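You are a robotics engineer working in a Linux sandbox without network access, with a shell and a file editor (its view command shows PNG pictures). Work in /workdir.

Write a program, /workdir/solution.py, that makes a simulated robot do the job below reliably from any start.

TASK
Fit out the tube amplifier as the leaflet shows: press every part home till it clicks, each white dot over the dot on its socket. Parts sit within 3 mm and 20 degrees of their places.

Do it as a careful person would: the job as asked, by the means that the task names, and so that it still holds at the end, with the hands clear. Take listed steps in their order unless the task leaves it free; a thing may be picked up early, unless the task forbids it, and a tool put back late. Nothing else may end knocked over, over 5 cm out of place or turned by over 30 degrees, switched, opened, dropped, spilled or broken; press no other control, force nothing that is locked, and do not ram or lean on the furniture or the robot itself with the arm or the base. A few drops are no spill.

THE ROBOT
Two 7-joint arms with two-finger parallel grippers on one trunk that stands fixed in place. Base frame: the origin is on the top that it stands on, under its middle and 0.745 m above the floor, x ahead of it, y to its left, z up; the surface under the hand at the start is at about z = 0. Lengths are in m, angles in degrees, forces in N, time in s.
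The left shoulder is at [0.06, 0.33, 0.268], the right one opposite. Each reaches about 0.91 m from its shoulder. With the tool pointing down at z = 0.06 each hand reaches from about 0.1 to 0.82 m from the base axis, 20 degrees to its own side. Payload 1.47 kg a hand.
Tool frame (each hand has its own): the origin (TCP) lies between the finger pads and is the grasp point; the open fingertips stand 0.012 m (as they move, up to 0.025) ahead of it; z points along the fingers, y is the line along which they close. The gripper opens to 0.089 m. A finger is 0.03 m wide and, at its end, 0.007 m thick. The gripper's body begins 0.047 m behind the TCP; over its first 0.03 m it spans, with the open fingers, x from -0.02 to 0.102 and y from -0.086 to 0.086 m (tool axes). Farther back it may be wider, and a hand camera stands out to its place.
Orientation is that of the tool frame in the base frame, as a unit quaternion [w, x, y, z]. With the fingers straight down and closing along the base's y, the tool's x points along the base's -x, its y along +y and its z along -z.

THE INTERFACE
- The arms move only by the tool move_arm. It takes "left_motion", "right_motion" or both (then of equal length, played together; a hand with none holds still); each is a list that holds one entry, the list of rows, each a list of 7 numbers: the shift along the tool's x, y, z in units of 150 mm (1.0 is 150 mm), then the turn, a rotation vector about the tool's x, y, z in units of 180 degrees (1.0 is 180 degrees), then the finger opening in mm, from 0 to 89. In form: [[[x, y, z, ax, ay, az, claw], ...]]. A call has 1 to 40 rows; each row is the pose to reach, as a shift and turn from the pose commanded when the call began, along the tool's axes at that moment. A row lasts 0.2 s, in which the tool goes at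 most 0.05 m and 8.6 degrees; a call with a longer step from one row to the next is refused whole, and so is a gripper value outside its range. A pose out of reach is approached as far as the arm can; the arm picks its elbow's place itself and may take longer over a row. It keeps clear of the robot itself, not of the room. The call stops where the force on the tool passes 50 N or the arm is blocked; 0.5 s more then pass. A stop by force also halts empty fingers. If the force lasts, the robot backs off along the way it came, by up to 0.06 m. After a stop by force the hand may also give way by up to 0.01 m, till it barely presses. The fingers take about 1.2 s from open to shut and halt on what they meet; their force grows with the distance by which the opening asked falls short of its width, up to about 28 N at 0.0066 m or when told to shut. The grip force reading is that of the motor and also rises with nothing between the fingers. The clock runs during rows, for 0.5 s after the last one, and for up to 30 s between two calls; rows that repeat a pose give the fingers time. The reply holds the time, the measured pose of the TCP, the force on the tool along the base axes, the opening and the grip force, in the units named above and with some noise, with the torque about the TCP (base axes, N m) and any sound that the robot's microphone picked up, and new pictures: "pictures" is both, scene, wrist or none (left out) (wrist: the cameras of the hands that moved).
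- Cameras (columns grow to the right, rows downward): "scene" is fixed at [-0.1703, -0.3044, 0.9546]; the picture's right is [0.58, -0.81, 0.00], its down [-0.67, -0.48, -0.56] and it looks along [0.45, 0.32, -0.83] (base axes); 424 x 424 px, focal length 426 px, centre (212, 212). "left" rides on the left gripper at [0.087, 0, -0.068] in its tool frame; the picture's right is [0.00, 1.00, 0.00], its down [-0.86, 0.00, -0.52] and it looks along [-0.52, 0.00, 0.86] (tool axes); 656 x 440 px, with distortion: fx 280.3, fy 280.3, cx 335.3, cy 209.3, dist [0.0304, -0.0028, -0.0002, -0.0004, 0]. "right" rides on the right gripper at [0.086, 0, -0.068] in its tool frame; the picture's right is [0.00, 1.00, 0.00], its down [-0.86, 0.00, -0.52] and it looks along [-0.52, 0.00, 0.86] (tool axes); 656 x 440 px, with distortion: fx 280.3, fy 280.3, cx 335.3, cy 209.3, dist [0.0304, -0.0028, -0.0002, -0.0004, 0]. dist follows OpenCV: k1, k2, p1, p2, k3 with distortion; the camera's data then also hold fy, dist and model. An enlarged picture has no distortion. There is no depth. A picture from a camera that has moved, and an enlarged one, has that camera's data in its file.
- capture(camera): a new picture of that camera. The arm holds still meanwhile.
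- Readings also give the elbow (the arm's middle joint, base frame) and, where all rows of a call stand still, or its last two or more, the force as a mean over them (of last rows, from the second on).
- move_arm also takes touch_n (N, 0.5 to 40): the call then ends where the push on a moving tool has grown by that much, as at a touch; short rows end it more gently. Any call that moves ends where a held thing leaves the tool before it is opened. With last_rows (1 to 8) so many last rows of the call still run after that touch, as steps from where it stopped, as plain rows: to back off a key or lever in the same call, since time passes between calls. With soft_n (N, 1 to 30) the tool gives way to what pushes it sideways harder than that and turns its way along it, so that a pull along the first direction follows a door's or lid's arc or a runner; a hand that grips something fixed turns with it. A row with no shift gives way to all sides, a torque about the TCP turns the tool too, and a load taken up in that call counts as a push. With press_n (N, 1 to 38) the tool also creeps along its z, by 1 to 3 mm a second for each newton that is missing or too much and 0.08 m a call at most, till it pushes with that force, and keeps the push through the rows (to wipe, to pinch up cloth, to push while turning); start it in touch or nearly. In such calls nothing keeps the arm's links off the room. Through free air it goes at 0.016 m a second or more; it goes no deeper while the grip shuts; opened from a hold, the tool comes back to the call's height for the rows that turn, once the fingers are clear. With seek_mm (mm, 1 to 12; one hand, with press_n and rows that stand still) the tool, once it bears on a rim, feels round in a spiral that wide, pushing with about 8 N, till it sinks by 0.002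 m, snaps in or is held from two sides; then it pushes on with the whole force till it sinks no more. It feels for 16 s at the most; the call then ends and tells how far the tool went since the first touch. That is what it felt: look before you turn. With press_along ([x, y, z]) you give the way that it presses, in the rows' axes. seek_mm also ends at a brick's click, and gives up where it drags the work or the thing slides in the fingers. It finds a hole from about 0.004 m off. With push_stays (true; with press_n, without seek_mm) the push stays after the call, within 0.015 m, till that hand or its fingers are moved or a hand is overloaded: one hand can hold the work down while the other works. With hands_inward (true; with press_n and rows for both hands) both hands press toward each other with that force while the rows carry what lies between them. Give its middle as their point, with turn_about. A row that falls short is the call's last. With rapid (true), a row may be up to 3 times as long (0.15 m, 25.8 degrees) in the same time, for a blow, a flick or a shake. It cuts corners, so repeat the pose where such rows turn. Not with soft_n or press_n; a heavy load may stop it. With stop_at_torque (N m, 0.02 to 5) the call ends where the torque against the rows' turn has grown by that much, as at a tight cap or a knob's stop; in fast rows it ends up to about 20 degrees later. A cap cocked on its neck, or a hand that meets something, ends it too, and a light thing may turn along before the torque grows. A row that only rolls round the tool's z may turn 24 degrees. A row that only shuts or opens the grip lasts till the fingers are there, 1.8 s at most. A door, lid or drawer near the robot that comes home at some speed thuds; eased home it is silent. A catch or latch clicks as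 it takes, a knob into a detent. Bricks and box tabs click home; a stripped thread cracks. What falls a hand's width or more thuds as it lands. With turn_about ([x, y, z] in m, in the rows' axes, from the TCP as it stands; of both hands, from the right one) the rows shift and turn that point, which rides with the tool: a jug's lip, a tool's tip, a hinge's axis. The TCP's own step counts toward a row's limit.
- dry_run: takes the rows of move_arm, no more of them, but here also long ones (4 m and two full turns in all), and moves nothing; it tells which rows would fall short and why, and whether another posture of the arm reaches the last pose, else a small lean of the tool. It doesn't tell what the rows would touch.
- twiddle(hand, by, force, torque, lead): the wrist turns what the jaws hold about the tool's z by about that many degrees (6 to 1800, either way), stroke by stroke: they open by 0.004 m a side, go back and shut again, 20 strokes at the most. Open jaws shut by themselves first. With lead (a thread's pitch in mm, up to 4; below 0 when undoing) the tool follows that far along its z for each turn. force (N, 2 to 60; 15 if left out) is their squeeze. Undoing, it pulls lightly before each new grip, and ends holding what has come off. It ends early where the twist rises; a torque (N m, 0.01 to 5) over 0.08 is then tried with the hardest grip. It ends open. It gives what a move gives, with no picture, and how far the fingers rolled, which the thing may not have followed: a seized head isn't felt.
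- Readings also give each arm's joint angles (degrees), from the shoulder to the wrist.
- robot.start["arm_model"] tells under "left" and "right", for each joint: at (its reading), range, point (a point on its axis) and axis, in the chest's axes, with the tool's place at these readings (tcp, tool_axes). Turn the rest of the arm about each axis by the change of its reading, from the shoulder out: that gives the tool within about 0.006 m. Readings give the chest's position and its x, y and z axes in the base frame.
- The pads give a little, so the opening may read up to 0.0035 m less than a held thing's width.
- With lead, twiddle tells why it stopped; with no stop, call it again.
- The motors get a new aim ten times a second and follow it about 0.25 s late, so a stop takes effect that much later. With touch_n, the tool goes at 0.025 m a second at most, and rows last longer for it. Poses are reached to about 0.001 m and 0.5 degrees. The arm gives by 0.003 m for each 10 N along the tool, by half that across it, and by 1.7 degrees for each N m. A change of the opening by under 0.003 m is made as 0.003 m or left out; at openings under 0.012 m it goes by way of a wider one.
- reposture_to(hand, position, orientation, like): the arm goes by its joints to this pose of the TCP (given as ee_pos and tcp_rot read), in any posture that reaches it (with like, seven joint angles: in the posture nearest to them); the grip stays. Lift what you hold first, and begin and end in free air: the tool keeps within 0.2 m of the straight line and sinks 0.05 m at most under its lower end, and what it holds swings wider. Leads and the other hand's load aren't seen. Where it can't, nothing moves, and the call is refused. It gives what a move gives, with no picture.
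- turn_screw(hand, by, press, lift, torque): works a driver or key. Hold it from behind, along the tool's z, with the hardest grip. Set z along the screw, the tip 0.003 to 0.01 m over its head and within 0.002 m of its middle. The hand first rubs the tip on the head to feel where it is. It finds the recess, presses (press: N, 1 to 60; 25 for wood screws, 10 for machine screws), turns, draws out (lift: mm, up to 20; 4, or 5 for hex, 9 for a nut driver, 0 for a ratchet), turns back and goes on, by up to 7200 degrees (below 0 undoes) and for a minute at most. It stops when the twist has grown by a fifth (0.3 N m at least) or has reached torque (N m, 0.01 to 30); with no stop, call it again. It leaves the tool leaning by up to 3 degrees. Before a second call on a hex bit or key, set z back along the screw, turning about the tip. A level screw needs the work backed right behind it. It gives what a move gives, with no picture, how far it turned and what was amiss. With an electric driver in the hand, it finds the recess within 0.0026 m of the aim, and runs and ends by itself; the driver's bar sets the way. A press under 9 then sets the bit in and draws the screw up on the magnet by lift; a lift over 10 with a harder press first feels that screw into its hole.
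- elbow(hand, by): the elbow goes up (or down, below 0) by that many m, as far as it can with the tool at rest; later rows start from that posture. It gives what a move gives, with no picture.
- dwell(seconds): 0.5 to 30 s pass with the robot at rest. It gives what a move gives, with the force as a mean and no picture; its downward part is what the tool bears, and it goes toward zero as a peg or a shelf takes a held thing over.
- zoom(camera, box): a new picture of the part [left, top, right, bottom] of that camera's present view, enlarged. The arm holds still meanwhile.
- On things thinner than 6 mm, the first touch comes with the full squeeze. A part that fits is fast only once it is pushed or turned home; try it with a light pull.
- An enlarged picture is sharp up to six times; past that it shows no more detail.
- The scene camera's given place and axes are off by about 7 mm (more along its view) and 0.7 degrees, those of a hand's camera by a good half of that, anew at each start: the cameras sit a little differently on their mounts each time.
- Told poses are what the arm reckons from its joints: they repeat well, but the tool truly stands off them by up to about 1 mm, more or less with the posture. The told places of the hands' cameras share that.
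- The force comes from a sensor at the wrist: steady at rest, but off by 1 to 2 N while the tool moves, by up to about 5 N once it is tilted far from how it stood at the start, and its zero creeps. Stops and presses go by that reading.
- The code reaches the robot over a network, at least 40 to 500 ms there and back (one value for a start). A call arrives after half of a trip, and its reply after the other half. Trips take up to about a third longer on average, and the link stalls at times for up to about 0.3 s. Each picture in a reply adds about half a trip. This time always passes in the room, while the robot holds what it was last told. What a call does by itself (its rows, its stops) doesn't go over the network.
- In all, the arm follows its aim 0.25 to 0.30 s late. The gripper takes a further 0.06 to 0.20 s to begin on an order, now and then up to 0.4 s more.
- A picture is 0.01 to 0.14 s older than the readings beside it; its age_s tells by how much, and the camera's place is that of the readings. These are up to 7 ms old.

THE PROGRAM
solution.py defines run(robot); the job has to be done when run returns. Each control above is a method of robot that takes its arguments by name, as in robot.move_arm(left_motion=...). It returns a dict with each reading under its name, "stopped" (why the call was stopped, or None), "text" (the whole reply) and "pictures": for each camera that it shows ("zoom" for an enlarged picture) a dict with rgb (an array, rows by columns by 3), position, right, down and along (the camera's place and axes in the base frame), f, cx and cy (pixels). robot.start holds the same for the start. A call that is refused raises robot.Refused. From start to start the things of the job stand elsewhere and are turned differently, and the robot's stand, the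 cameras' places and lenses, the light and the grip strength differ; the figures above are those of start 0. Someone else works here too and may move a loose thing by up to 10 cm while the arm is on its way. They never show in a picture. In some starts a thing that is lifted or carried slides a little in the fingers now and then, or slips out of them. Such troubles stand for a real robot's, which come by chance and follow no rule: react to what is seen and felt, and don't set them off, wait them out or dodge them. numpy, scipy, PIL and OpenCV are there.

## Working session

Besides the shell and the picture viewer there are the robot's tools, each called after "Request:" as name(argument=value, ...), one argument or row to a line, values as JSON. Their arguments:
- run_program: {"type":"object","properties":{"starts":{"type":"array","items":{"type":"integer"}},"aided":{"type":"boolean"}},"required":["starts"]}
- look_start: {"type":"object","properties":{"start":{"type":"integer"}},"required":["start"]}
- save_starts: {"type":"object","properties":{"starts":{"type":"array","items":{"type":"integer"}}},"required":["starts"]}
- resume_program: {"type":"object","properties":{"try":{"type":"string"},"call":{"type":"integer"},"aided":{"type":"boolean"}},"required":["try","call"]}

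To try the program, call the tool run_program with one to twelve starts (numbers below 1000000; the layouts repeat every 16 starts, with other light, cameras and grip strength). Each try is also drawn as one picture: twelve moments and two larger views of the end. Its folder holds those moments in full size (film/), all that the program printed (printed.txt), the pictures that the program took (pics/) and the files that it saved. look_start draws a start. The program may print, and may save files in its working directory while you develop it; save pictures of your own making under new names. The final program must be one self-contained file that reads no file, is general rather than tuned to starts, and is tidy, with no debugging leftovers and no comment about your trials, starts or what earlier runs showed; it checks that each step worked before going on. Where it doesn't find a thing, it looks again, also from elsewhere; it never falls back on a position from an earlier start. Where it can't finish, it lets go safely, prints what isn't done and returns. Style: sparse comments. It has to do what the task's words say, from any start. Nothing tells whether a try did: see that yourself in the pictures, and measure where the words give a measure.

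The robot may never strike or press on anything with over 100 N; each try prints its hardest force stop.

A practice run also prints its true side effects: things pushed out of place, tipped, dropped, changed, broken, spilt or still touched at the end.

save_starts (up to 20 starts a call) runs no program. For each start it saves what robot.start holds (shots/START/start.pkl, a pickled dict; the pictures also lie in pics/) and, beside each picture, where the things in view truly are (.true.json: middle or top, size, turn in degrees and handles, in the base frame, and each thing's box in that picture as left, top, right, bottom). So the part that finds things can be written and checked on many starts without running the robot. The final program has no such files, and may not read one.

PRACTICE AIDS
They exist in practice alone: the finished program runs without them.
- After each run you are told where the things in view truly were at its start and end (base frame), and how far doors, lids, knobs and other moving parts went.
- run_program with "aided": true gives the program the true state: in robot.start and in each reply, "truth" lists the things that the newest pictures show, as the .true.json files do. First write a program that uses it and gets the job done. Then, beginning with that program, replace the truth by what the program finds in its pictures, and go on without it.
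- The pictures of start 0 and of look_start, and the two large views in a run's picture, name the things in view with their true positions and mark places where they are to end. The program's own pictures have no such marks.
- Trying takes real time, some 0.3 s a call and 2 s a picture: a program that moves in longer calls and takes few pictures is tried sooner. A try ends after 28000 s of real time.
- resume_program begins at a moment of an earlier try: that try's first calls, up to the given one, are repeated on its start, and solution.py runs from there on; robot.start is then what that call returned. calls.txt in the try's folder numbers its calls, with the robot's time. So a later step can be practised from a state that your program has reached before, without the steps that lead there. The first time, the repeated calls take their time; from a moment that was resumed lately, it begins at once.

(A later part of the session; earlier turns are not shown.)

```bash
cd /workdir && cat src/g_job.py
```

```text
# ---------------------------------------------------------------- the job

class Job:
    def __init__(self, robot):
        self.hands = [Hand(robot, name) for name in ("left", "right")]
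        self.bench = Bench(self.hands)
        self.misses = []

    def other(self, hand):
        return self.hands[hand.side > 0]

    def obstacles(self, hand, without=None):
        other = self.other(hand)
        carried = [Thing(other.held.shapes, other.tool @ other.held.pose)] if other.held else []
        return [t for t in self.bench.things() if t is not without] + [gripper_at(other.tool, other.width)] + carried

    # ---- getting about

    def travel(self, hand, goal, opening=None):
        """Up, across and down to the goal, by the lowest way that is clear."""
        chain, clutter = hand.chain, Clutter(self.obstacles(hand))
        points, final = body(max(hand.width, opening or 0), hand.held), chain.solve(goal)
        for detour, height in itertools.product((0, 0.32, 0.42), (0.17, 0.22, 0.29)):
            up, over = (pose.shifted(Z * max(0, height - pose.apply(points)[:, 2].min())) for pose in (hand.aim, goal))
            postures = [chain.follow(q, [pose]) for q, pose in ((hand.q, up), (final, over))]
            if max(map(chain.strain, postures)) == np.inf:
                continue
            stops = [over]
            if detour:
                halfway = chain.forward(np.mean(postures, 0))[0]
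                stops.insert(0, Pose(np.array([detour, (up.p + over.p)[1] / 2, max(up.p[2], over.p[2])]), halfway.R))
                postures.insert(1, chain.converge(np.mean(postures, 0), stops[0]))
                if chain.strain(postures[1]) == np.inf:
                    continue
            way = [chain.forward(q)[0] for a, b in zip(postures, postures[1:]) for q in np.linspace(a, b, 20)]
            if clutter.clearance(points, way, 0.03) < max(0.004, 0.7 * clutter.clearance(points, [up, over], 0.03)):
                continue
            if up.gap(hand.aim)[0] > 0.003:
                hand.go(up)
                self.check_hold(hand)
            if all(hand.swing_to(stop, posture) for stop, posture in zip(stops, postures[1:])):
                self.check_hold(hand)
                if over.gap(goal)[0] > 0 or opening not in (None, hand.asked):
                    hand.go(goal, opening)
                return self.check_hold(hand)
        raise Setback(f"the {hand.name} hand has no clear way to its goal")

    def park(self, hand):
        spot = np.array([0.28, 0.54 * hand.side, 0.31])
        if np.linalg.norm(hand.tool.p - spot) > 0.01:
            poses = [Pose(spot, pointing_down(hand.side * yaw)) for yaw in range(-90, 181, 45)]
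            self.travel(hand, min(poses, key=hand.effort))

    def back_off(self):
        for hand in self.hands:
            if hand.tool.p[2] < 0.2:
                hand.feel(hand.aim.advanced(-0.03), 15, 0.005)

    # ---- looking

    def survey(self):
        """Look over the whole table with both hands, and true up their cameras on what is seen."""
        views = []
        for hand in self.hands:
            self.park(self.other(hand))
            for x, y, side in ((0.30, 0.64, 60), (0.50, 0.58, 20), (0.50, 0.36, 0), (0.44, 0.14, 0), (0.36, -0.04, -45),
                               (0.25, 0.0, -90), (0.25, 0.18, -80), (0.28, 0.38, -30), (0.22, 0.54, 60)):
                eye = np.array([x, y * hand.side, 0.35]) + np.random.uniform(-0.015, 0.015, 3)
                with contextlib.suppress(Setback):
                    self.travel(hand, hand.camera_at(eye, eye - Z, side * hand.side), None if hand.held else OPEN)
                    views.append(hand.capture())
        self.bench.fixtures = find_fixtures(views)
        self.true_up(self.bench.fixtures, views, (16, 10, 6, 4))
        self.bench.loose = self.bench.parts_in(views)
        self.true_up(self.bench.fixtures + self.bench.loose, views, (5, 3, 3))

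    def true_up(self, things, views, reaches):
        trims = fit(things, views, reaches, slack=(0.006, 0.012))
        for hand in self.hands:
            hand.trim = hand.trim @ trims.get(hand.name, Pose())

    def look(self, hand, part, bearing=None):
        """A picture of the part from the handiest side that is free; given a bearing, from well aside of that."""
        clutter, target, options = Clutter(self.obstacles(hand, part)), part.middle, []
        for way, side in itertools.product(range(0, 360, 30), (0, 45, -45, 90, -90)):
            eye = target * [1, 1, 0] + 0.09 * level(way) + Z * max(0.245, target[2] + 0.21)
            cost = abs(side) / 150 + abs(abs(part.pose.axis @ level(way)) - 0.7) / 2
            options.append((cost + (0 if bearing is None else abs(abs(wrap(way - bearing)) - 100) / 40),
                            (way, eye, hand.camera_at(eye, target, way + side))))

        def surcharge(option):
            _, eye, pose = option
            sights = np.linspace([target, *part.ends], eye, 30)[2:15]
            hidden = np.mean(clutter.distances(sights.reshape(-1, 3), 0.005).reshape(-1, 3).min(0) < 0.002)
            cost = 2 * hidden + tightness(clutter.clearance(body(OPEN), [pose], 0.04) - 0.015, 0.025)
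            return cost + hand.effort(pose) if cost < np.inf else cost

        choice = cheapest(options, surcharge)[1]
        if not choice:
            raise Setback(f"the {hand.name} hand cannot look at the {part.kind.name}")
        self.travel(hand, choice[2], OPEN)
        return hand.capture(), choice[0]

    def recheck_fixtures(self, views):
        fit(self.bench.fixtures, views, (7, 4, 3))
        if any(thing.support < 0.4 and thing.seen > 120 for thing in self.bench.fixtures[:3]):
            raise Moved("the chassis or a board is not where it was")

    # ---- taking up and laying down

    def fetch(self, kind):
        """Take up the handiest loose part of that kind."""
        def missed(point, radius):
            return sum(np.linalg.norm(tool.p - point) < radius for _, tool in self.misses)

        parts = [part for part in self.bench.loose if part.kind is kind]
        if not parts:
            raise Moved(f"no loose {kind.name} is in sight")
        others = self.bench.things()
        part = min(parts, key=lambda p: best_grip(p, [t for t in others if t is not p])[0] + 4 * missed(p.middle, 0.07))
        hand = self.hands[int(part.middle[1] < self.bench.chassis.pose.p[1] / 2)]
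        if missed(part.middle, 0.07) % 3 == 2 and abs(part.middle[1]) < 0.3:
            hand = self.other(hand)
        self.misses.append((hand, Pose(part.middle)))
        self.park(self.other(hand))
        first, bearing = self.look(hand, part)
        views = [first, self.look(hand, part, bearing)[0]]
        self.recheck_fixtures(views)
        self.bench.update(views, part.middle)
        there = [p for p in self.bench.loose if p.kind is kind and np.linalg.norm(p.middle - part.middle) < 0.04]
        if not there:
            raise Setback(f"the {kind.name} is not where it was")
        self.take(hand, min(there, key=lambda p: np.linalg.norm(p.middle - part.middle)), views)
        self.misses = [miss for miss in self.misses if np.linalg.norm(miss[1].p - part.middle) > 0.07]

    def take(self, hand, part, views):
        def reach(poses):
            failed = sum(np.exp(-(tool.gap(poses[0])[0] / 0.008) ** 2 - (tool.gap(poses[0])[1] / 12) ** 2)
                         for _, tool in self.misses)
            return 3 * failed + hand.effort(poses[-1], poses[0])

        grip = best_grip(part, self.obstacles(hand, part), reach)[1]
        if not grip:
            raise Setback(f"there is no room to grip the {part.kind.name}")
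        before = part.pose
        self.misses.append((hand, before @ grip.tool))
        self.travel(hand, (before @ grip.tool).advanced(-0.055), grip.opening)
        last, check = hand.capture(), Thing(part.shapes, before)
        fit([check], [last], (8, 4))
        if check.support < 0.5 or np.linalg.norm(last.project(check.middle) - last.project(part.middle)) > 7:
            raise Setback(f"the {part.kind.name} has moved")
        fit([part], views + [last], (4, 3))
        goal = (part.pose if part.kind.waists else before.shifted(part.middle - before.apply(Z * part.kind.length / 2))) @ grip.tool
        if not hand.feel(goal.advanced(-0.008), 5, 0.005) and hand.feel(goal, 4):
            hand.move(hand.aim.advanced(-0.001))
        if hand.tool.gap(goal)[0] > 0.0045:
            raise Setback(f"the fingers met something beside the {part.kind.name}")
        self.shut(hand, grip, part.kind, part.pose)
        self.bench.loose.remove(part)
        hand.feel(hand.aim.shifted(Z * 0.022), 15, 0.005)
        self.check_hold(hand)

    def shut(self, hand, grip, kind, where):
        """Shut the fingers on a part; they centre it between them."""
        hand.jaws(0)
        if abs(hand.width + 0.0005 - grip.width) > 0.0045:
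            hand.jaws(grip.opening)
            raise Setback(f"the fingers did not close on the {kind.name} as they should")
        held = hand.tool.inverse() @ where
        if abs(held.axis[1]) < 0.5:
            held = Pose(held.p * [1, 0, 1], rodrigues(swing(held.axis, held.axis * [1, 0, 1])) @ held.R)
        hand.held, hand.grip, hand.sight = Thing([kind], held), replace(grip, width=hand.width), None

    def check_hold(self, hand):
        if hand.held and hand.width < 0.5 * hand.grip.width:
            name, hand.held = hand.held.kind.name, None
            raise Moved(f"the {name} slipped out of the fingers")

    def set_down(self, hand):
        """Put what the hand holds on a free spot: level if it is long, else as upright as the fingers allow."""
        held, points, floor = hand.held, body(hand.width, hand.held), self.bench.floors()
        wanted = 90 if held.kind.waists and hand.grip.use != CROWN else 0
        lean = min((turn(Y, a) for a in range(-40, 41, 2)),
                   key=lambda R: abs(angle(DOWN @ R @ held.pose.axis, Z) - wanted) + 0.1 * angle(R[2], Z))
        patch = np.array(list(itertools.product(np.linspace(-1, 1, 9), np.linspace(-1, 1, 7), [0])))
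        patch *= [0.006 + held.kind.length / 2, 0.022 + held.kind.radius, 0] if wanted else [0.03, 0.03, 0]
        self.park(self.other(hand))
        clutter, options = Clutter(self.obstacles(hand)), []
        for yaw in range(0, 360, 45):
            R = pointing_down(yaw) @ lean
            offset = np.r_[(R @ held.middle)[:2], (points @ R[2]).min()]
            cost = hand.aim.gap(Pose(hand.aim.p, R))[1] / 600
            options += [(cost + 3 * np.hypot(x - hand.aim.p[0], y - hand.aim.p[1]), (np.array([x, y, 0]), R, offset))
                        for x in np.arange(0.24, 0.5, 0.02) for y in np.arange(-0.5, 0.6, 0.02)]

        def goal_for(spot, R, offset):
            height = floor(spot + patch @ turn(Z, heading(R @ held.pose.axis)).T)
            return None if height is None else Pose(spot + Z * height - offset, R)

        def surcharge(option):
            goal = goal_for(*option)
            if not goal or clutter.clearance(body(hand.width + 0.016), [goal.shifted(Z * 0.008)]) < 0.005:
                return np.inf
            return hand.effort(goal)

        choice = cheapest(options, surcharge)[1]
        if not choice:
            raise Setback(f"there is no free spot for the {held.kind.name}")
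        goal = goal_for(*choice)
        self.travel(hand, goal.shifted(Z * 0.025))
        if not hand.feel(goal.shifted(Z * 0.008), 4, 0.005):
            hand.feel(goal.shifted(-Z * 0.003), 2.5, 0.0015)
        self.bench.loose.append(Thing(held.shapes, hand.tool @ held.pose))
        self.let_go(hand, 0.016, Z * 0.04)

    def let_go(self, hand, play, away):
        hand.jaws(hand.width + play)
        hand.held = None
        hand.move(hand.aim.shifted(away), stride=0.015)

    # ---- between the hands

    def meeting_places(self, hand):
        """Part poses in the air, top toward the other hand and +x toward this one, with their costs."""
        for x, y, turned, tilt in itertools.product((0.32, 0.38), (0.06, 0.0), (0, 20, -20), (45, 35, 55)):
            toward = level(90 * hand.side + turned)
            cos, sin = level(tilt)[:2]
            yield (abs(turned) / 80 + abs(tilt - 45) / 50 + 2 * (x - 0.32) + 2 * (0.06 - y),
                   Pose(np.array([x, y * hand.side, 0.235]), frame(cos * Z - sin * toward, toward)))

    def pass_over(self, giver):
        """The other hand takes the part by its crown."""
        taker, held = self.other(giver), giver.held
        held.pose = held.pose.rolled(heading(-held.pose.R[2]))
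        giving, clutter = held.pose.inverse(), Clutter(self.bench.things())
        options = [(cost + more, (grip, place)) for (cost, grip), (more, place)
                   in itertools.product(crown_beside(held.kind, giving, giver.width), self.meeting_places(giver))]

        def surcharge(option):
            grip, place = option
            poses = place @ giving, (place @ grip.tool).advanced(-0.07), place @ grip.tool
            return (tightness(clutter.clearance(body(0.05), poses, 0.03) - 0.015, 0.015)
                    + giver.effort(poses[0]) + taker.effort(*poses[1:]))

        choice = cheapest(options, surcharge)[1]
        if not choice:
            return self.set_down(giver)
        grip, place = choice
        goal = place @ grip.tool
        self.park(taker)
        self.travel(giver, place @ giving)
        self.travel(taker, goal.advanced(-0.07), grip.opening)
        self.confirm(giver, [hand.capture().within(giver.tool) for hand in self.hands])
        if not taker.move(goal.advanced(-0.04)) or taker.feel(goal, 6, 0.005):
            taker.go(goal.advanced(-0.07))
            raise Setback(f"the {taker.name} hand touched the {held.kind.name} too soon")
        self.shut(taker, grip, held.kind, place)
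        self.let_go(giver, 0.02, place.R[:, 0] * 0.07)
        return self.inspect(taker, place)

    def confirm(self, hand, views):
        """Check that a part still sits in the fingers as it was taken."""
        seen = Thing(hand.held.shapes, hand.held.pose)
        fit([seen], views, (16, 10, 6, 4))
        settle(seen, views)
        if seen.support > 0.5 and np.linalg.norm(seen.ends - hand.held.ends, axis=1).max() > 0.005:
            hand.held = seen
            raise Setback(f"the {seen.kind.name} sits askew in the fingers")

    def inspect(self, hand, place=None):
        """Roll the part before the other camera, to learn just how it sits in the fingers and where its dot is."""
        viewer, held = self.other(hand), hand.held
        watching = Pose(np.array([0.085, 0, 0.022]), frame(-X, -Z))
        if place is None:
            options = [(cost, (place, place.rolled(roll) @ held.pose.inverse()))
                       for cost, place in self.meeting_places(viewer) for roll in range(0, 360, 90)]
            choice = cheapest(options, lambda option: hand.effort(option[1]) + viewer.effort(option[0] @ watching))[1]
            if not choice:
                raise Setback(f"the {held.kind.name} cannot be shown to the other hand")
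            place = choice[0]
            self.park(viewer)
            self.travel(hand, choice[1])
        self.travel(viewer, place @ watching, OPEN)
        wrist, views = np.degrees(hand.q[6]), []
        rolls = np.linspace(-145, 145, 6) if held.kind.dot else np.clip(wrist, -80, 80) + np.array([-80, 0, 80])
        for roll in rolls[::1 if wrist < 0 else -1]:
            hand.roll_to(roll)
            self.check_hold(hand)
            views.append(viewer.capture().within(hand.tool))
        self.measure(hand, views)

    def measure(self, hand, views):
        held = hand.held
        fit([held], views, (14, 8, 5, 3, 3), slack=(0.002, 0.004))
        if held.support < 0.5:
            raise Setback(f"the {held.kind.name} does not show clearly in the fingers")
        if held.kind.dot:
            bearing, clarity = find_dot(held, views)
            if clarity < 15:
                raise Setback(f"the dot of the {held.kind.name} does not show")
            held.pose = held.pose.rolled(bearing)
        hand.sight = self.foot_in(hand, hand.capture())

    def foot_in(self, hand, view):
        """Where the hand's own camera sees the foot of what it holds."""
        seen, view = Thing(hand.held.shapes, hand.held.pose), view.within(hand.tool)
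        fit([seen], [view], (8, 5, 3))
        return view.project(seen.pose.p)

    # ---- pressing home

    def press_home(self, hand):
        kind, held = hand.held.kind, hand.held
        self.park(self.other(hand))
        clutter = Clutter(self.obstacles(hand))

        def goal_for(seat, yaw):
            return self.bench.home(seat).rolled(yaw) @ held.pose.inverse()

        def surcharge(option):
            goal = goal_for(*option)
            way = [goal.shifted(Z * up) for up in np.arange(0.002, 0.1, 0.012)]
            cost = tightness(clutter.clearance(body(hand.width + 0.008), way), 0.006)
            return cost + hand.effort(goal, way[-1]) if cost < np.inf else cost

        yaws = {yaw: abs(yaw) / 8 for yaw in (0, 4, -4, 8, -8)} if kind.dot else dict.fromkeys(range(0, 360, 15), 0)
        choice = cheapest([(cost + seat.tries, (seat, yaw)) for yaw, cost in yaws.items()
                           for seat in self.bench.seats if seat.kind is kind and not seat.done], surcharge)[1]
        if not choice:
            return self.set_down(hand)
        choice[0].tries += 1
        self.travel(hand, goal_for(*choice).shifted(Z * (kind.rim - kind.home + 0.025)))
        self.hover_check(hand, hand.capture())
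        return self.push(hand, choice[0], goal_for(*choice))

    def hover_check(self, hand, view):
        fit([self.bench.chassis], [view], (10, 6, 3, 3))
        if self.bench.chassis.support < 0.4:
            raise Moved("the chassis is not where it was")
        if np.linalg.norm(self.foot_in(hand, view) - hand.sight) > 3:
            hand.sight = None
            raise Setback(f"the {hand.held.kind.name} has slid in the fingers")

    def push(self, hand, seat, goal):
        pass

    def thumb(self, hand, seat, R):
        """Press on the top of a part that stands in its place, with the shut fingertips."""
        top = Pose(self.bench.home(seat).apply(Z * (seat.kind.length + fingertip(0))), R)
        hand.go(top.shifted(Z * 0.02), 0)
        hand.feel(top.shifted(-Z * 0.025), 40)
        hand.move(top.shifted(Z * 0.03))

    # ---- the whole

    def step(self, kind):
        hand = next((hand for hand in self.hands if hand.held), None)
        if not hand:
            self.fetch(kind)
        elif hand.grip.use == SHIFT:
            self.set_down(hand)
        elif hand.grip.use == WAIST:
            self.pass_over(hand)
        elif hand.sight is None:
            self.inspect(hand)
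        else:
            self.press_home(hand)
```

```bash
cd /workdir && cat exp/harness.py exp/m2.py exp/c1.py exp/res.py build.py; cat tmp/layouts.txt | head -60
```

```text
import pickle, time, os, traceback
np.set_printoptions(precision=1,suppress=True,linewidth=170)
START=int(os.getcwd().split('start')[-1].split('_')[0]) if 'start' in os.getcwd() else 0
NAMES=['rectifier','power','capacitor','radio','shield','knob','jewel']
def labels(k):
    out=[]
    for l in pickle.load(open(f'/workdir/tmp/lab{k}.pkl','rb')):
        kind=KINDS[l['kind']]; ax=np.sin(np.radians(l['tilt']))*level(l['az'])+np.cos(np.radians(l['tilt']))*Z
        out.append(Thing([kind],along(np.array(l['c'])-ax*kind.length/2,ax)))
    return out
class Spy:
    def __init__(s,robot): s.r=robot; s.start=robot.start; s.Refused=robot.Refused; s.n=0; s.truth=robot.start.get('truth',[]); s.t=0; s.job=None
    def __getattr__(s,name):
        def call(**k):
            try: r=getattr(s.r,name)(**k)
            except s.Refused as e: log('   REFUSED',name,str(e)[:200],k.get('position'),np.round(k.get('like',0)),[np.degrees(h.q).round() for h in s.job.hands]); raise
            if name=='reposture_to':
                q=np.array(r[k['hand']+'_joint angles']); h=s.job.hands[k['hand']=='right']
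                print(s.n,k['hand'],'dq',np.abs(q-np.degrees(h.q)).max().round(),'t',round(r['time_s']-s.t,1),'dev',np.abs(q-k['like']).max().round(),'q',q.round(),'elbow z',r[k['hand']+'_elbow'][2],'err',(np.array(r[k['hand']+'_ee_pos'])-k['position'])*1000,file=MOVES,flush=True)
            s.n+=1; s.t=r.get('time_s',s.t); s.truth=r.get('truth',s.truth)
            h=re.search('heard:.*',r['text'])
            if h: log('   ',h.group(0))
            if r.get('stopped') and 'as much as was asked' not in r['stopped']: log('   STOPPED',r['stopped'][:200])
            return r
        return call
SPY=None; MOVES=open('moves.txt','w'); LOG=open('log.txt','w'); PICS=open('views.pkl','wb')
def log(*a): print(f'[{SPY.n} {SPY.t:.0f}s]',*a,file=LOG,flush=True)
def true_of(kind,point):
    c=[t for t in SPY.truth if NAMES[kind.label-8] in t['name']]
    return min(c,key=lambda t:np.linalg.norm(point-t['centre'])) if c else None
def versus(tag,kind,pose):
    m=pose.apply(Z*kind.length/2); t=true_of(kind,m)
    if t: log('   ',tag,'true-est',(t['centre']-m)*1000,'tilt',t['tilt'],round(angle(pose.axis,Z)),'yaw',t['yaw'],round(wrap(heading(pose.R[:,0])+90)))
    return t
def tup(P): return (P.p.copy(),P.R.copy())
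_view=Hand.capture
def view(self):
    v=_view(self); J=SPY.job; import inspect as I
    stack=[f.function for f in I.stack(0)]
    v.rec=dict(jpg=cv2.imencode('.jpg',v.rgb,[1,96,cv2.IMWRITE_JPEG_SAMPLING_FACTOR,cv2.IMWRITE_JPEG_SAMPLING_FACTOR_444])[1],hand=v.hand,f=v.f,centre=v.centre,size=v.size,opening=self.width,
        told=tup(v.told),tool=tup(v.tool),pose=tup(v.pose),stack=stack,n=SPY.n,truth=SPY.truth,hands=[(tup(h.tool),h.width,h.held and (h.held.kind.label,tup(h.held.pose))) for h in J.hands],
        fixtures=[([CHASSIS,TUBE_BOARD,SMALL_BOARD,LEAFLET].index(t.shapes),tup(t.pose)) for t in J.bench.fixtures],loose=[(t.kind.label,tup(t.pose)) for t in J.bench.loose],done=[s.done for s in J.bench.seats])
    pickle.dump(v.rec,PICS); PICS.flush(); return v
Hand.capture=view
def traced(name):
    f=getattr(Job,name)
    def g(self,*a,**k):
        log(name,*[x.name if isinstance(x,(Hand,Kind)) else (x.kind.name,x.at) if isinstance(x,Seat) else (x.middle*1000).round() if isinstance(x,Thing) else '' for x in a]); return f(self,*a,**k)
    setattr(Job,name,g)
for n in ('survey','fetch','take','set_down','pass_over','inspect','press_home'): traced(n)
_shut=Job.shut
def shut(self,hand,grip,kind,where):
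    log('    grip',grip.use,f'cost {grip.cost:.1f} lean {angle(hand.tool.axis,-Z):.0f} w {grip.width*1000:.1f} open {grip.opening*1000:.0f} F',hand.force); versus('before',kind,where)
    try: _shut(self,hand,grip,kind,where)
    finally: log(f'    width {hand.width*1000:.1f} force',hand.force)
Job.shut=shut
SEEN=set()
class Dev(Job):
    def oracle(self,hand,tag):
        held=hand.held; P=hand.tool@held.pose; t=versus(tag,held.kind,P)
        if t:
            off=t['centre']-P.apply(Z*held.kind.length/2); e=t['tilt']-angle(P.axis,Z)
            if abs(e)>2.5:
                c=held.middle; best=min(np.arange(-40,41,1.),key=lambda a:abs(angle(hand.tool.R@turn(Y,a)@held.pose.axis,Z)-t['tilt'])+.02*abs(a))
                log('    SLID tilt',e,best); held.nudge(np.r_[0,0,0,0,np.radians(best),0])
            if 0.002<np.linalg.norm(off)<.03: log('    SLID',off*1000); held.pose=held.pose.shifted(hand.tool.R.T@off); return True
    def confirm(self,hand,views):
        seen=Thing(hand.held.shapes,hand.held.pose); fit([seen],views,(16,10,6,4)); log('    confirm',(seen.ends-hand.held.ends).ravel()*1000,round(seen.support,2),round(sense(seen,views),2))
        c=hand.held.middle
        if self.oracle(hand,'pred') and np.linalg.norm(c-hand.held.middle)>.004: raise Setback('askew')
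    def measure(self,hand,views):
        held=hand.held; seen=Thing(held.shapes,held.pose); fit([seen],views,(14,8,5,3,3),slack=(.002,.004))
        log('    measure',(seen.ends-held.ends).ravel()*1000,round(seen.support,2),seen.matched); self.oracle(hand,'pred')
        if held.kind.dot:
            b,c=find_dot(held,views); log('    dot',round(b),round(c)); held.pose=held.pose.rolled(b)
        hand.sight=0; hand.capture()
    def hover_check(self,hand,view):
        c=Thing(CHASSIS,self.bench.chassis.pose); fit([c],[view],(10,6,3,3)); log('    chassis',(c.pose.p-self.bench.chassis.pose.p)*1000,round(c.support,2),c.seen)
        t=[t for t in SPY.truth if t['name'].endswith('chassis')]
        if t and np.linalg.norm(t[0]['centre'][:2]-self.bench.chassis.pose.p[:2])>.004: raise Moved('chassis')
    def recheck_fixtures(self,views):
        c=[Thing(t.shapes,t.pose) for t in self.bench.fixtures]; fit(c,views,(7,4,3)); log('    fixtures',[(round(a.support,2),int(a.seen),round(1000*a.pose.gap(b.pose)[0],1)) for a,b in zip(c,self.bench.fixtures)])
    def push(self,hand,seat,goal):
        kind=seat.kind; P=hand.tool@hand.held.pose; t=versus('hover',kind,P); off=(t['centre']-P.apply(Z*kind.length/2)) if t else np.zeros(3)
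        if 0.0012<np.linalg.norm(off)<.012: goal=goal.shifted(-off)
        if kind.dot and t:
            e=wrap(t['yaw']-heading(self.bench.chassis.pose.R[:,0]))
            if abs(e)>12: log('    DOT WRONG',e); hand.held.pose=hand.held.pose.rolled(e); raise Setback('dot')
        lift=Z*(kind.rim-kind.home+.003); hand.go(goal.shifted(lift)); bias=hand.aim.p-hand.tool.p; log('    seat',seat.at,'bias',bias*1000,'tool x',round(heading(goal.R[:,0])),'chassis',round(heading(self.bench.chassis.pose.R[:,0])))
        foot=lambda:(hand.tool.p[2]-goal.p[2]+kind.home)*1000
        g=goal.shifted(bias); F0,T0=hand.force,hand.torque; best=np.zeros(3); free=[]
        if kind not in SEEN or kind is CAPACITOR:
            SEEN.add(kind); out=[]
            for d in [(0,0),(1.3,0),(2.6,0),(0,2.6),(0,1.3),(-1.3,0),(-2.6,0),(0,-2.6),(0,-1.3)]:
                v=np.array([*d,0])/1000; hand.move(g.shifted(v+lift)); met=hand.feel(g.shifted(v+Z*.0035),4,.003 if kind is SHIELD else .0015)
                out.append(f'{d} z {foot():.1f} F {hand.force-F0} T {(hand.torque-T0)*1000}'); 
                if not met: free.append(v)
                hand.move(g.shifted(v+lift),stride=.01)
            log('    probe\n        '+'\n        '.join(out))
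            if free: best=np.mean(free,0)
        for v in [best]+[.0018*level(a) for a in range(0,360,60)]:
            hand.move(g.shifted(v+lift)); met=hand.feel(g.shifted(v+Z*.004),6,.003 if kind is SHIELD else .0015); log('    enter',v*1000,met,f'{foot():.1f}',hand.force-F0,(hand.torque-T0)*1000)
            if not met or foot()<1000*kind.home+6: break
            hand.move(g.shifted(v+lift),stride=.01)
        hand.snapped=False; out=[]
        if kind in (CAPACITOR,SHIELD,KNOB,JEWEL) and START%2:
            for k in range(30):
                hand.move(hand.aim.shifted(-Z*.0015)); out.append(f'{foot():.1f}:{hand.force[2]-F0[2]:.0f}/{np.hypot(*(hand.force-F0)[:2]):.0f}')
                if hand.snapped or hand.force[2]-F0[2]>26: break
            hand.move(hand.aim.shifted(Z*(hand.tool.p[2]-hand.aim.p[2]+bias[2])))
        else: hand.feel(g.shifted(v-Z*.02),24); out.append(f'{foot():.1f} {hand.force-F0}')
        log('    push',hand.snapped,' '.join(out))
        self.let_go(hand,.008,Z*(kind.length-kind.reach+.02))
        if not hand.snapped or (kind is POWER and START%4==0 and seat.at[0]>.1):
            was=hand.snapped; hand.capture(); versus('unsnapped',kind,self.bench.home(seat))
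            top=Pose(self.bench.home(seat).apply(Z*(kind.length+fingertip(0))),goal.R); hand.go(top.shifted(Z*.02),0); hand.feel(top.shifted(-Z*.025),40)
            log('    thumb',was,hand.snapped,(hand.tool.p-top.p)*1000,hand.force); hand.move(top.shifted(Z*.03))
        hand.capture(); versus('home',kind,self.bench.home(seat)); seat.done=True
def run(robot):
    global SPY
    SPY=Spy(robot); J=SPY.job=Dev(SPY); stale=True
    try:
        for kind in KINDS:
            fails=0
            while any(s.kind is kind and not s.done for s in J.bench.seats):
                try:
                    if stale:
                        J.survey(); stale=False; log('found',len(J.bench.loose),'lacking',J.bench.lacking(),[round(t.support,2) for t in J.bench.fixtures])
                    J.step(kind)
                except Setback as s:
                    log('SETBACK',s); fails+=1; stale=isinstance(s,Moved); J.back_off()
                    if fails>6:
                        log('GIVE UP',kind.name)
                        for h in J.hands:
                            if h.held:
                                try: J.set_down(h)
                                except Setback: h.jaws(OPEN); h.held=None
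                        break
    except Exception: log(traceback.format_exc())
    print('cpu',time.process_time(),'t',SPY.t,sum(s.done for s in J.bench.seats))
def raw(hand,shift,twist=np.zeros(3),**o):
    R=hand.aim.R; hand.aim=Pose(hand.aim.p+shift,rodrigues(twist)@R)
    hand.read(SPY.move_arm(**{hand.name+'_motion':[[[*map(float,R.T@shift/.15),*map(float,R.T@twist/np.pi),1000*hand.asked]]]},**o))
def run(robot):
    try:
        J=resumed(robot,'020_start48',397); L,R=J.hands; hand=R; kind=CAPACITOR; seat=[s for s in J.bench.seats if s.at==(-.11,-.044)][0]
        home=J.bench.home(seat); goal=home@hand.held.pose.inverse()
        goal=Pose(goal.p,hand.tool.R)
        lift=Z*(kind.rim-kind.home+.0035); hand.go(goal.shifted(lift)); bias=hand.aim.p-hand.tool.p; g=goal.shifted(bias); F0,T0=hand.force,hand.torque
        foot=lambda:(hand.tool.p[2]-goal.p[2]+kind.home)*1000
        def show(): t=true_of(kind,hand.tool.p); log(f'cmd {(hand.aim.p[2]-g.p[2]+kind.home)*1000:.1f} z {foot():.1f}',(hand.aim.p-g.p)[:2]*1000,(hand.tool.p-goal.p)[:2]*1000,np.degrees(rotvec(hand.tool.R@goal.R.T)),'F',hand.force-F0,'T',(hand.torque-T0)*100,(t['centre']-home.apply(Z*kind.length/2))*1000,t['tilt'])
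        for v in ([0,0,0],[0,0,0]):
            v=np.array(v)/1000; hand.move(g.shifted(v+lift)); hand.snapped=False; lead=np.zeros(3)
            for k in range(22):
                e=(goal.p+v-hand.tool.p)*[1,1,0]; lead+=.3*e
                raw(hand,.8*e+lead-Z*.002,.7*rotvec(goal.R@hand.tool.R.T))
                if k%2: hand.capture()
                show()
                if hand.snapped or hand.force[2]-F0[2]>36: break
            back=g.shifted(v+Z*(hand.tool.p[2]-goal.p[2])); raw(hand,back.p-hand.aim.p,rotvec(back.R@hand.aim.R.T)); hand.capture(); show(); lead=np.zeros(3); log('pull')
            for k in range(16):
                e=(goal.p+v-hand.tool.p)*[1,1,0]; lead+=.3*e
                raw(hand,.8*e+lead+Z*.003,.7*rotvec(goal.R@hand.tool.R.T)); show()
                if foot()>58: break
            hand.move(g.shifted(v+lift)); hand.capture(); show()
    except Exception: log(traceback.format_exc())
def resumed(robot,run,call,cls=None):
    """a Job in the state that the run had at its last picture up to that call"""
    global SPY
    import sys; sys.path.insert(0,'/workdir'); import vw
    n=int(run.split('start')[-1]); s=pickle.load(open(f'/workdir/shots/{n}/start.pkl','rb')); now=robot.start
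    SPY=Spy(robot); SPY.start=s; J=SPY.job=(cls or Job)(SPY); V=[v for v in vw.views('/workdir/runs/'+run) if v['n']<=call]; r=V[-1]
    for h,(tool,w,held) in zip(J.hands,r['hands']):
        if 'left_ee_pos' in now: h.read(now)
        else: h.read(SPY.dwell(seconds=.5))
        h.aim=h.tool; h.asked=0 if held else h.width; v=[v for v in V if v['hand']==h.name][-1]; h.trim=Pose(*v['told']).inverse()@Pose(*v['pose'])
        if held: h.held=Thing([KINDS[held[0]-8]],Pose(*held[1])); h.grip=Grip(0,CROWN,Pose(),h.width,h.width+.016)
    J.bench.fixtures=[Thing([CHASSIS,TUBE_BOARD,SMALL_BOARD,LEAFLET][k],Pose(*P)) for k,P in r['fixtures']]; J.bench.loose=[Thing([KINDS[l-8]],Pose(*P)) for l,P in r['loose']]
    for s,d in zip(J.bench.seats,r['done']): s.done=d
    return J
def zoomed(hand,point,size,name):
    v=hand.capture(); u=v.project(point); box=[int(u[0]-size*1.5),int(u[1]-size),int(u[0]+size*1.5),int(u[1]+size)]
    r=SPY.zoom(camera=hand.name,box=box); p=r['pictures']['zoom']; cv2.imwrite(name+'.png',p['rgb'][...,::-1]); pickle.dump(p,open(name+'.pkl','wb'))
import sys, glob
s=''.join(open(f).read() for f in sorted(glob.glob('/workdir/src/*.py'))); w=open('/workdir/tmp/weights.py').read()
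open('/workdir/lib.py','w').write(s+w)
args=sys.argv[1:]
if args!=['lib']:
    for a in args: s+='\n\n'+open(a).read()
    open('/workdir/solution.py','w').write(s+w)
-- 0 16
   amplifier knob [0.22, -0.156, 0.019] [0.025, 0.025, 0.017] -129.0 0 
   amplifier knob [0.271, -0.028, 0.019] [0.025, 0.025, 0.017] -24.0 0 
   black power tu [0.263, 0.341, 0.026] [0.032, 0.032, 0.095] -132.0 91 
   black power tu [0.37, 0.578, 0.024] [0.032, 0.032, 0.095] 15.0 90 
   black power tu [0.42, 0.422, 0.06] [0.032, 0.032, 0.095] -60.0 0 
   black power tu [0.42, 0.554, 0.06] [0.032, 0.032, 0.095] -82.0 0 
   blue capacitor [0.276, 0.557, 0.026] [0.033, 0.033, 0.071] 54.0 90 
   blue capacitor [0.36, 0.291, 0.016] [0.033, 0.033, 0.071] -73.0 90 
   brown rectifie [0.266, 0.47, 0.029] [0.039, 0.039, 0.106] 137.0 87 
   small radio tu [0.285, -0.13, 0.021] [0.021, 0.021, 0.057] 150.0 90 
   small radio tu [0.347, -0.285, 0.02] [0.021, 0.021, 0.057] -171.0 90 
   small radio tu [0.367, -0.119, 0.021] [0.021, 0.021, 0.057] 121.0 90 
   tube amplifier [0.297, 0.159, 0.059] [0.27, 0.21, 0.117] 177.0 0 
   tube shield    [0.331, -0.05, 0.024] [0.028, 0.028, 0.064] -7.0 89 
   tube shield    [0.464, -0.132, 0.024] [0.028, 0.028, 0.064] 8.0 90 
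   tube shield    [0.572, -0.269, 0.014] [0.028, 0.028, 0.064] 2.0 90 
-- 1 16
   amplifier knob [0.227, -0.135, 0.019] [0.025, 0.025, 0.017] -179.0 0 
   amplifier knob [0.276, -0.126, 0.019] [0.025, 0.025, 0.017] 169.0 0 
   black power tu [0.417, 0.38, 0.037] [0.032, 0.032, 0.095] 90.0 92 
   black power tu [0.42, 0.488, 0.06] [0.032, 0.032, 0.095] -115.0 0 
   black power tu [0.501, 0.392, 0.017] [0.032, 0.032, 0.095] -23.0 89 
   black power tu [0.577, 0.525, 0.016] [0.032, 0.032, 0.095] -179.0 91 
   blue capacitor [0.289, 0.521, 0.026] [0.033, 0.033, 0.071] 20.0 90 
   blue capacitor [0.335, 0.535, 0.048] [0.033, 0.033, 0.071] -68.0 0 
   brown rectifie [0.295, 0.356, 0.029] [0.039, 0.039, 0.106] 11.0 87 
   small radio tu [0.306, -0.19, 0.021] [0.021, 0.021, 0.057] -176.0 90 
   small radio tu [0.39, -0.118, 0.021] [0.021, 0.021, 0.057] 180.0 90 
   small radio tu [0.459, -0.003, 0.011] [0.021, 0.021, 0.057] -1.0 90 
   tube amplifier [0.282, 0.137, 0.059] [0.27, 0.21, 0.117] -91.0 0 
   tube shield    [0.344, -0.26, 0.024] [0.028, 0.028, 0.064] -56.0 90 
   tube shield    [0.347, -0.109, 0.024] [0.028, 0.028, 0.064] -55.0 90 
   tube shield    [0.569, -0.201, 0.014] [0.028, 0.028, 0.064] 179.0 90 
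-- 2 16
   amplifier knob [0.198, -0.245, 0.019]  -147.0 0 
   amplifier knob [0.229, -0.317, 0.019]  -21.0 0 
   black power tu [0.28, 0.224, 0.026]  -167.0 91 
   black power tu [0.322, 0.148, 0.026]  90.0 91 
   black power tu [0.414, 0.257, 0.036]  95.0 90 
   black power tu [0.416, 0.376, 0.06]  -80.0 0 
   blue capacitor [0.267, 0.344, 0.027]  118.0 90 
   blue capacitor [0.549, 0.186, 0.017]  141.0 90 
   brown rectifie [0.524, 0.283, 0.019]  -18.0 87 
   small radio tu [0.422, -0.23, 0.02]  -127.0 90 
   small radio tu [0.456, -0.297, 0.02]  -151.0 90 
   small radio tu [0.466, -0.247, 0.02]  33.0 90 
   tube amplifier [0.315, -0.05, 0.059]  -90.0 0 
   tube shield    [0.289, -0.229, 0.024]  108.0 91 
   tube shield    [0.293, -0.304, 0.024]  98.0 90 
   tube shield    [0.335, -0.356, 0.024]  104.0 90 
-- 3 16
   amplifier knob [0.176, -0.189, 0.009]  -145.0 0 
   amplifier knob [0.216, -0.072, 0.012]  0.0 87 
   black power tu [0.416, 0.304, 0.037]  -86.0 91 
   black power tu [0.42, 0.372, 0.06]  -60.0 0 
   black power tu [0.457, 0.534, 0.025]  142.0 93 
   black power tu [0.469, 0.44, 0.025]  144.0 92 
   blue capacitor [0.293, 0.289, 0.027]  56.0 90 
   blue capacitor [0.377, 0.433, 0.027]  174.0 90 
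```

View /workdir/start0/pics/000_scene.png

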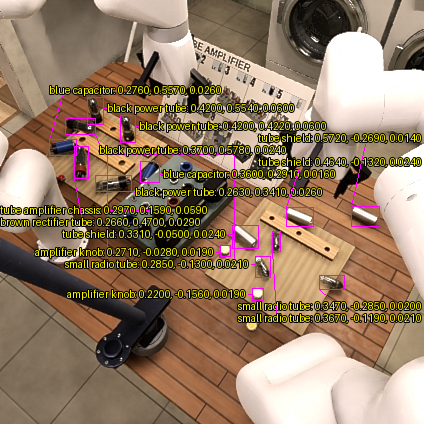

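```bash
cd /workdir && cat vw.py dev.py tmp/evs.py tmp/plan.py; ls runs; ls runs/020_start48 | head; tail -1 tmp/net5.log
```

```text
import pickle,cv2,numpy as np
def views(d):
    f=open(d+'/views.pkl','rb'); V=[]
    while True:
        try: V.append(pickle.load(f))
        except Exception: return V
def rgb(v): return cv2.imdecode(v['jpg'],1)
import pickle, glob, numpy as np, cv2
import lib
from lib import *
from mont import mont
np.set_printoptions(precision=4,suppress=True,linewidth=170)
def mkview(d):
    v=View.__new__(View); v.__dict__.update(d); v.told=Pose(*d['told']); v.pose=v.told; v.tool=Pose(*d['tool']); v.cache={}
    return v
def load(path):
    d=pickle.load(open(path+'/data.pkl','rb'))
    for k in ('survey','chassis'): d[k]=[mkview(x) for x in d[k]]
    return d
def bgr(im): return np.ascontiguousarray(im[:,:,::-1])
RUNS=sorted(glob.glob('/workdir/runs/007_*')+glob.glob('/workdir/runs/008_*'),key=lambda p:int(p.split('start')[-1])%16)
def ortho(v,P,z,x0,x1,y0,y1,res,img=None):
    xs=np.arange(x0,x1,res); ys=np.arange(y1,y0,-res)
    g=np.stack([*np.meshgrid(xs,ys),np.full((len(ys),len(xs)),z)],-1)
    u=v.project(P.apply(g)).astype(np.float32)
    return cv2.remap(v.rgb if img is None else img,u[...,0],u[...,1],cv2.INTER_CUBIC)
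def chpose(d):
    ch=[t for t in d['truth'] if t['name'].endswith('chassis')][0]
    return Pose(np.array([*ch['centre'][:2],0]),turn(Z,ch['yaw']))
def loadc(r):
    d=load(r); x=pickle.load(open('/workdir/tmp/calib.pkl','rb'))[r]
    for v in d['survey']+d['chassis']:
        t=x[3:9] if v.hand=='left' else x[9:15]
        v.pose=v.told@Pose(t[:3],rodrigues(t[3:]))
    C0=chpose(d); d['C']=Pose(C0.p+[x[0],x[1],0],C0.R@turn(Z,x[2])); return d
def PP(x): return Pose(np.array([x[0],x[1],0]),turn(Z,x[2]))
def wire(im,v,pose,box,col=(0,255,0)):
    u=v.project(pose.apply(box.corners))
    for i in range(8):
        for b in (1,2,4):
            if not i&b: cv2.line(im,tuple((u[i]*16).astype(int).tolist()),tuple((u[i|b]*16).astype(int).tolist()),col,1,cv2.LINE_AA,4)
def mkview(d):
    v=View.__new__(View); v.__dict__.update(d); v.told=Pose(*d['told']); v.pose=v.told; v.tool=Pose(*d['tool']); v.cache={}
    if 'jpg' in d: v.rgb=cv2.imdecode(d['jpg'],1)
    return v
def load(path):
    d=pickle.load(open(path+'/data.pkl','rb'))
    for k in ('survey','chassis','close'): d[k]=[mkview(x) for x in d.get(k,[])]
    return d
RUNS+=sorted(glob.glob('/workdir/runs/015_*')+glob.glob('/workdir/runs/016_*'),key=lambda p:int(p.split('start')[-1])%16)
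def loadc(r):
    d=load(r); x=pickle.load(open('/workdir/tmp/calib.pkl','rb'))[r]
    for v in d['survey']+d['chassis']+d['close']:
        t=x[3:9] if v.hand=='left' else x[9:15]
        v.pose=v.told@Pose(t[:3],rodrigues(t[3:]))
    C0=chpose(d); d['C']=Pose(C0.p+[x[0],x[1],0],C0.R@turn(Z,x[2])); return d
def hull(im,v,pts,col=(0,255,0)):
    c=v.pose.local(pts); pts=pts[c[:,2]>.005]
    if len(pts)<3: return
    h=cv2.convexHull((np.clip(v.project(pts),-5000,5000)*16).astype(np.int32)); cv2.polylines(im,[h],True,col,1,cv2.LINE_AA,4)
import sys; sys.path.insert(0,'/workdir')
from raster import *; import time
def compare(found,parts,tag,views):
    found=list(found); errs=[]
    for kd,P in parts:
        m=P.apply([0,0,kd.length/2]); c=[(np.linalg.norm(f.middle-m),i) for i,f in enumerate(found)]
        if not c or min(c)[0]>.02: print(tag,'MISSING',kd.name,m.round(2)); continue
        f=found.pop(min(c)[1]); e=min(c)[0]*1000; a=angle(f.pose.axis,P.axis); errs.append((e,min(a,180-a)))
        if f.kind is not kd or e>4 or a>(8 if kd.waists else 15): print(tag,kd.name,'as',f.kind.name,m.round(2),f'err {e:.1f} ang {a:.0f} sup {f.support:.2f} sense {sense(f,views):.2f}')
    for f in found: print(tag,'EXTRA',f.kind.name,f.middle.round(3),f'sup {f.support:.2f} n {f.matched}')
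    return np.array(errs)
if __name__=='__main__':
  for n in map(int,sys.argv[1:]):
    d=load(RUNS[n]); C=loadc(RUNS[n])['C']; fx,parts=layout(n%16); V=d['survey']; t0=time.process_time()
    for v in V: study(v)
    t1=time.process_time()
    ch=Thing(CHASSIS,locate(CHASSIS,V,range(0,360,5))); b1=Thing(TUBE_BOARD,locate(TUBE_BOARD,V,range(0,360,5))); b2=Thing(SMALL_BOARD,locate(SMALL_BOARD,V,range(0,360,5),[b1])); lf=Thing(LEAFLET,locate(LEAFLET_FOOT,V,range(-130,-49,4)))
    F=[ch,b1,b2,lf]; t2=time.process_time()
    fit(F,V,(16,10,6,4),(.006,.012)); t3=time.process_time()
    found=find_parts(V); t4=time.process_time(); fit(found,V,(10,8,5)); fit(F+found,V,(5,3,3),(.006,.012)); t5=time.process_time()
    e=compare(found,parts,n,V)
    print(n,'fix',*['%.1f/%.1f/%.2f'%(1000*t.pose.gap(P)[0],t.pose.gap(P)[1],t.support) for t,P in zip(F,[C]+[p for _,p in fx])],'parts',np.median(e,0).round(1),'t',np.diff([t0,t1,t2,t3,t4,t5]).round(1))
import sys; sys.path.insert(0,'/workdir')
from raster import *; import time
for k in map(int,sys.argv[1:]):
    d=loadc(RUNS[k]); fx,parts=layout(k)
    things=[Thing(s,P) for s,P in fx+[(CHASSIS,d['C'])]]+[Thing(PEDESTAL,Pose(np.array([.06,y,0]))) for y in(.33,-.33)]
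    parts=sorted([Thing([kd],P) for kd,P in parts],key=lambda t:t.kind.label); out=[]
    for i,p in enumerate(parts):
        others=things+parts[i+1:]
        t=time.process_time(); c,g=best_grip(p,others); t=time.process_time()-t
        if c>2.2 or t>2.5:
            if g is None: print(k,p.kind.name,p.middle.round(2),'NONE',round(t,1)); continue
            T=p.pose@g.tool; cl=Clutter(others).clearance(body(g.opening),g.approach(p.pose))
            print(k,p.kind.name,p.middle.round(2),f'tilt {p.tilt:.0f} cost {c:.1f} {g.use} lean {angle(T.axis,-Z):.0f} pitch {90-angle(g.tool.axis,-Z):.0f} flip {g.tool.R[2,0]:.1f} s {g.tool.p[2]*1000:.0f} w {g.width*1000:.0f} open {g.opening*1000:.0f} clear {cl*1000:.1f} t {t:.1f}')
002_start1
003_start1
004_start1
005_start1
006_start1
007_start0
007_start3
007_start6
007_start8
008_start17
008_start18
008_start20
008_start21
008_start23
008_start25
008_start26
008_start27
008_start28
008_start29
008_start30
008_start31
010_start0
011_start0
012_start0
013_start0
014_start0
015_start32
015_start33
015_start34
015_start35
015_start36
015_start37
015_start38
015_start39
016_start40
016_start41
016_start42
016_start43
016_start44
016_start45
016_start46
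016_start47
017_start0
017_start1
018_start0
018_start1
019_start1
020_start48
020_start49
020_start51
020_start54
022_start48
023_start48
024_start48
025_start0
026_start0
calls.txt
film
film.png
log.txt
moves.txt
pics
printed.txt
solution.py
views.pkl
36000 [0.4898 0.1112 0.068  0.0664] 2717
```

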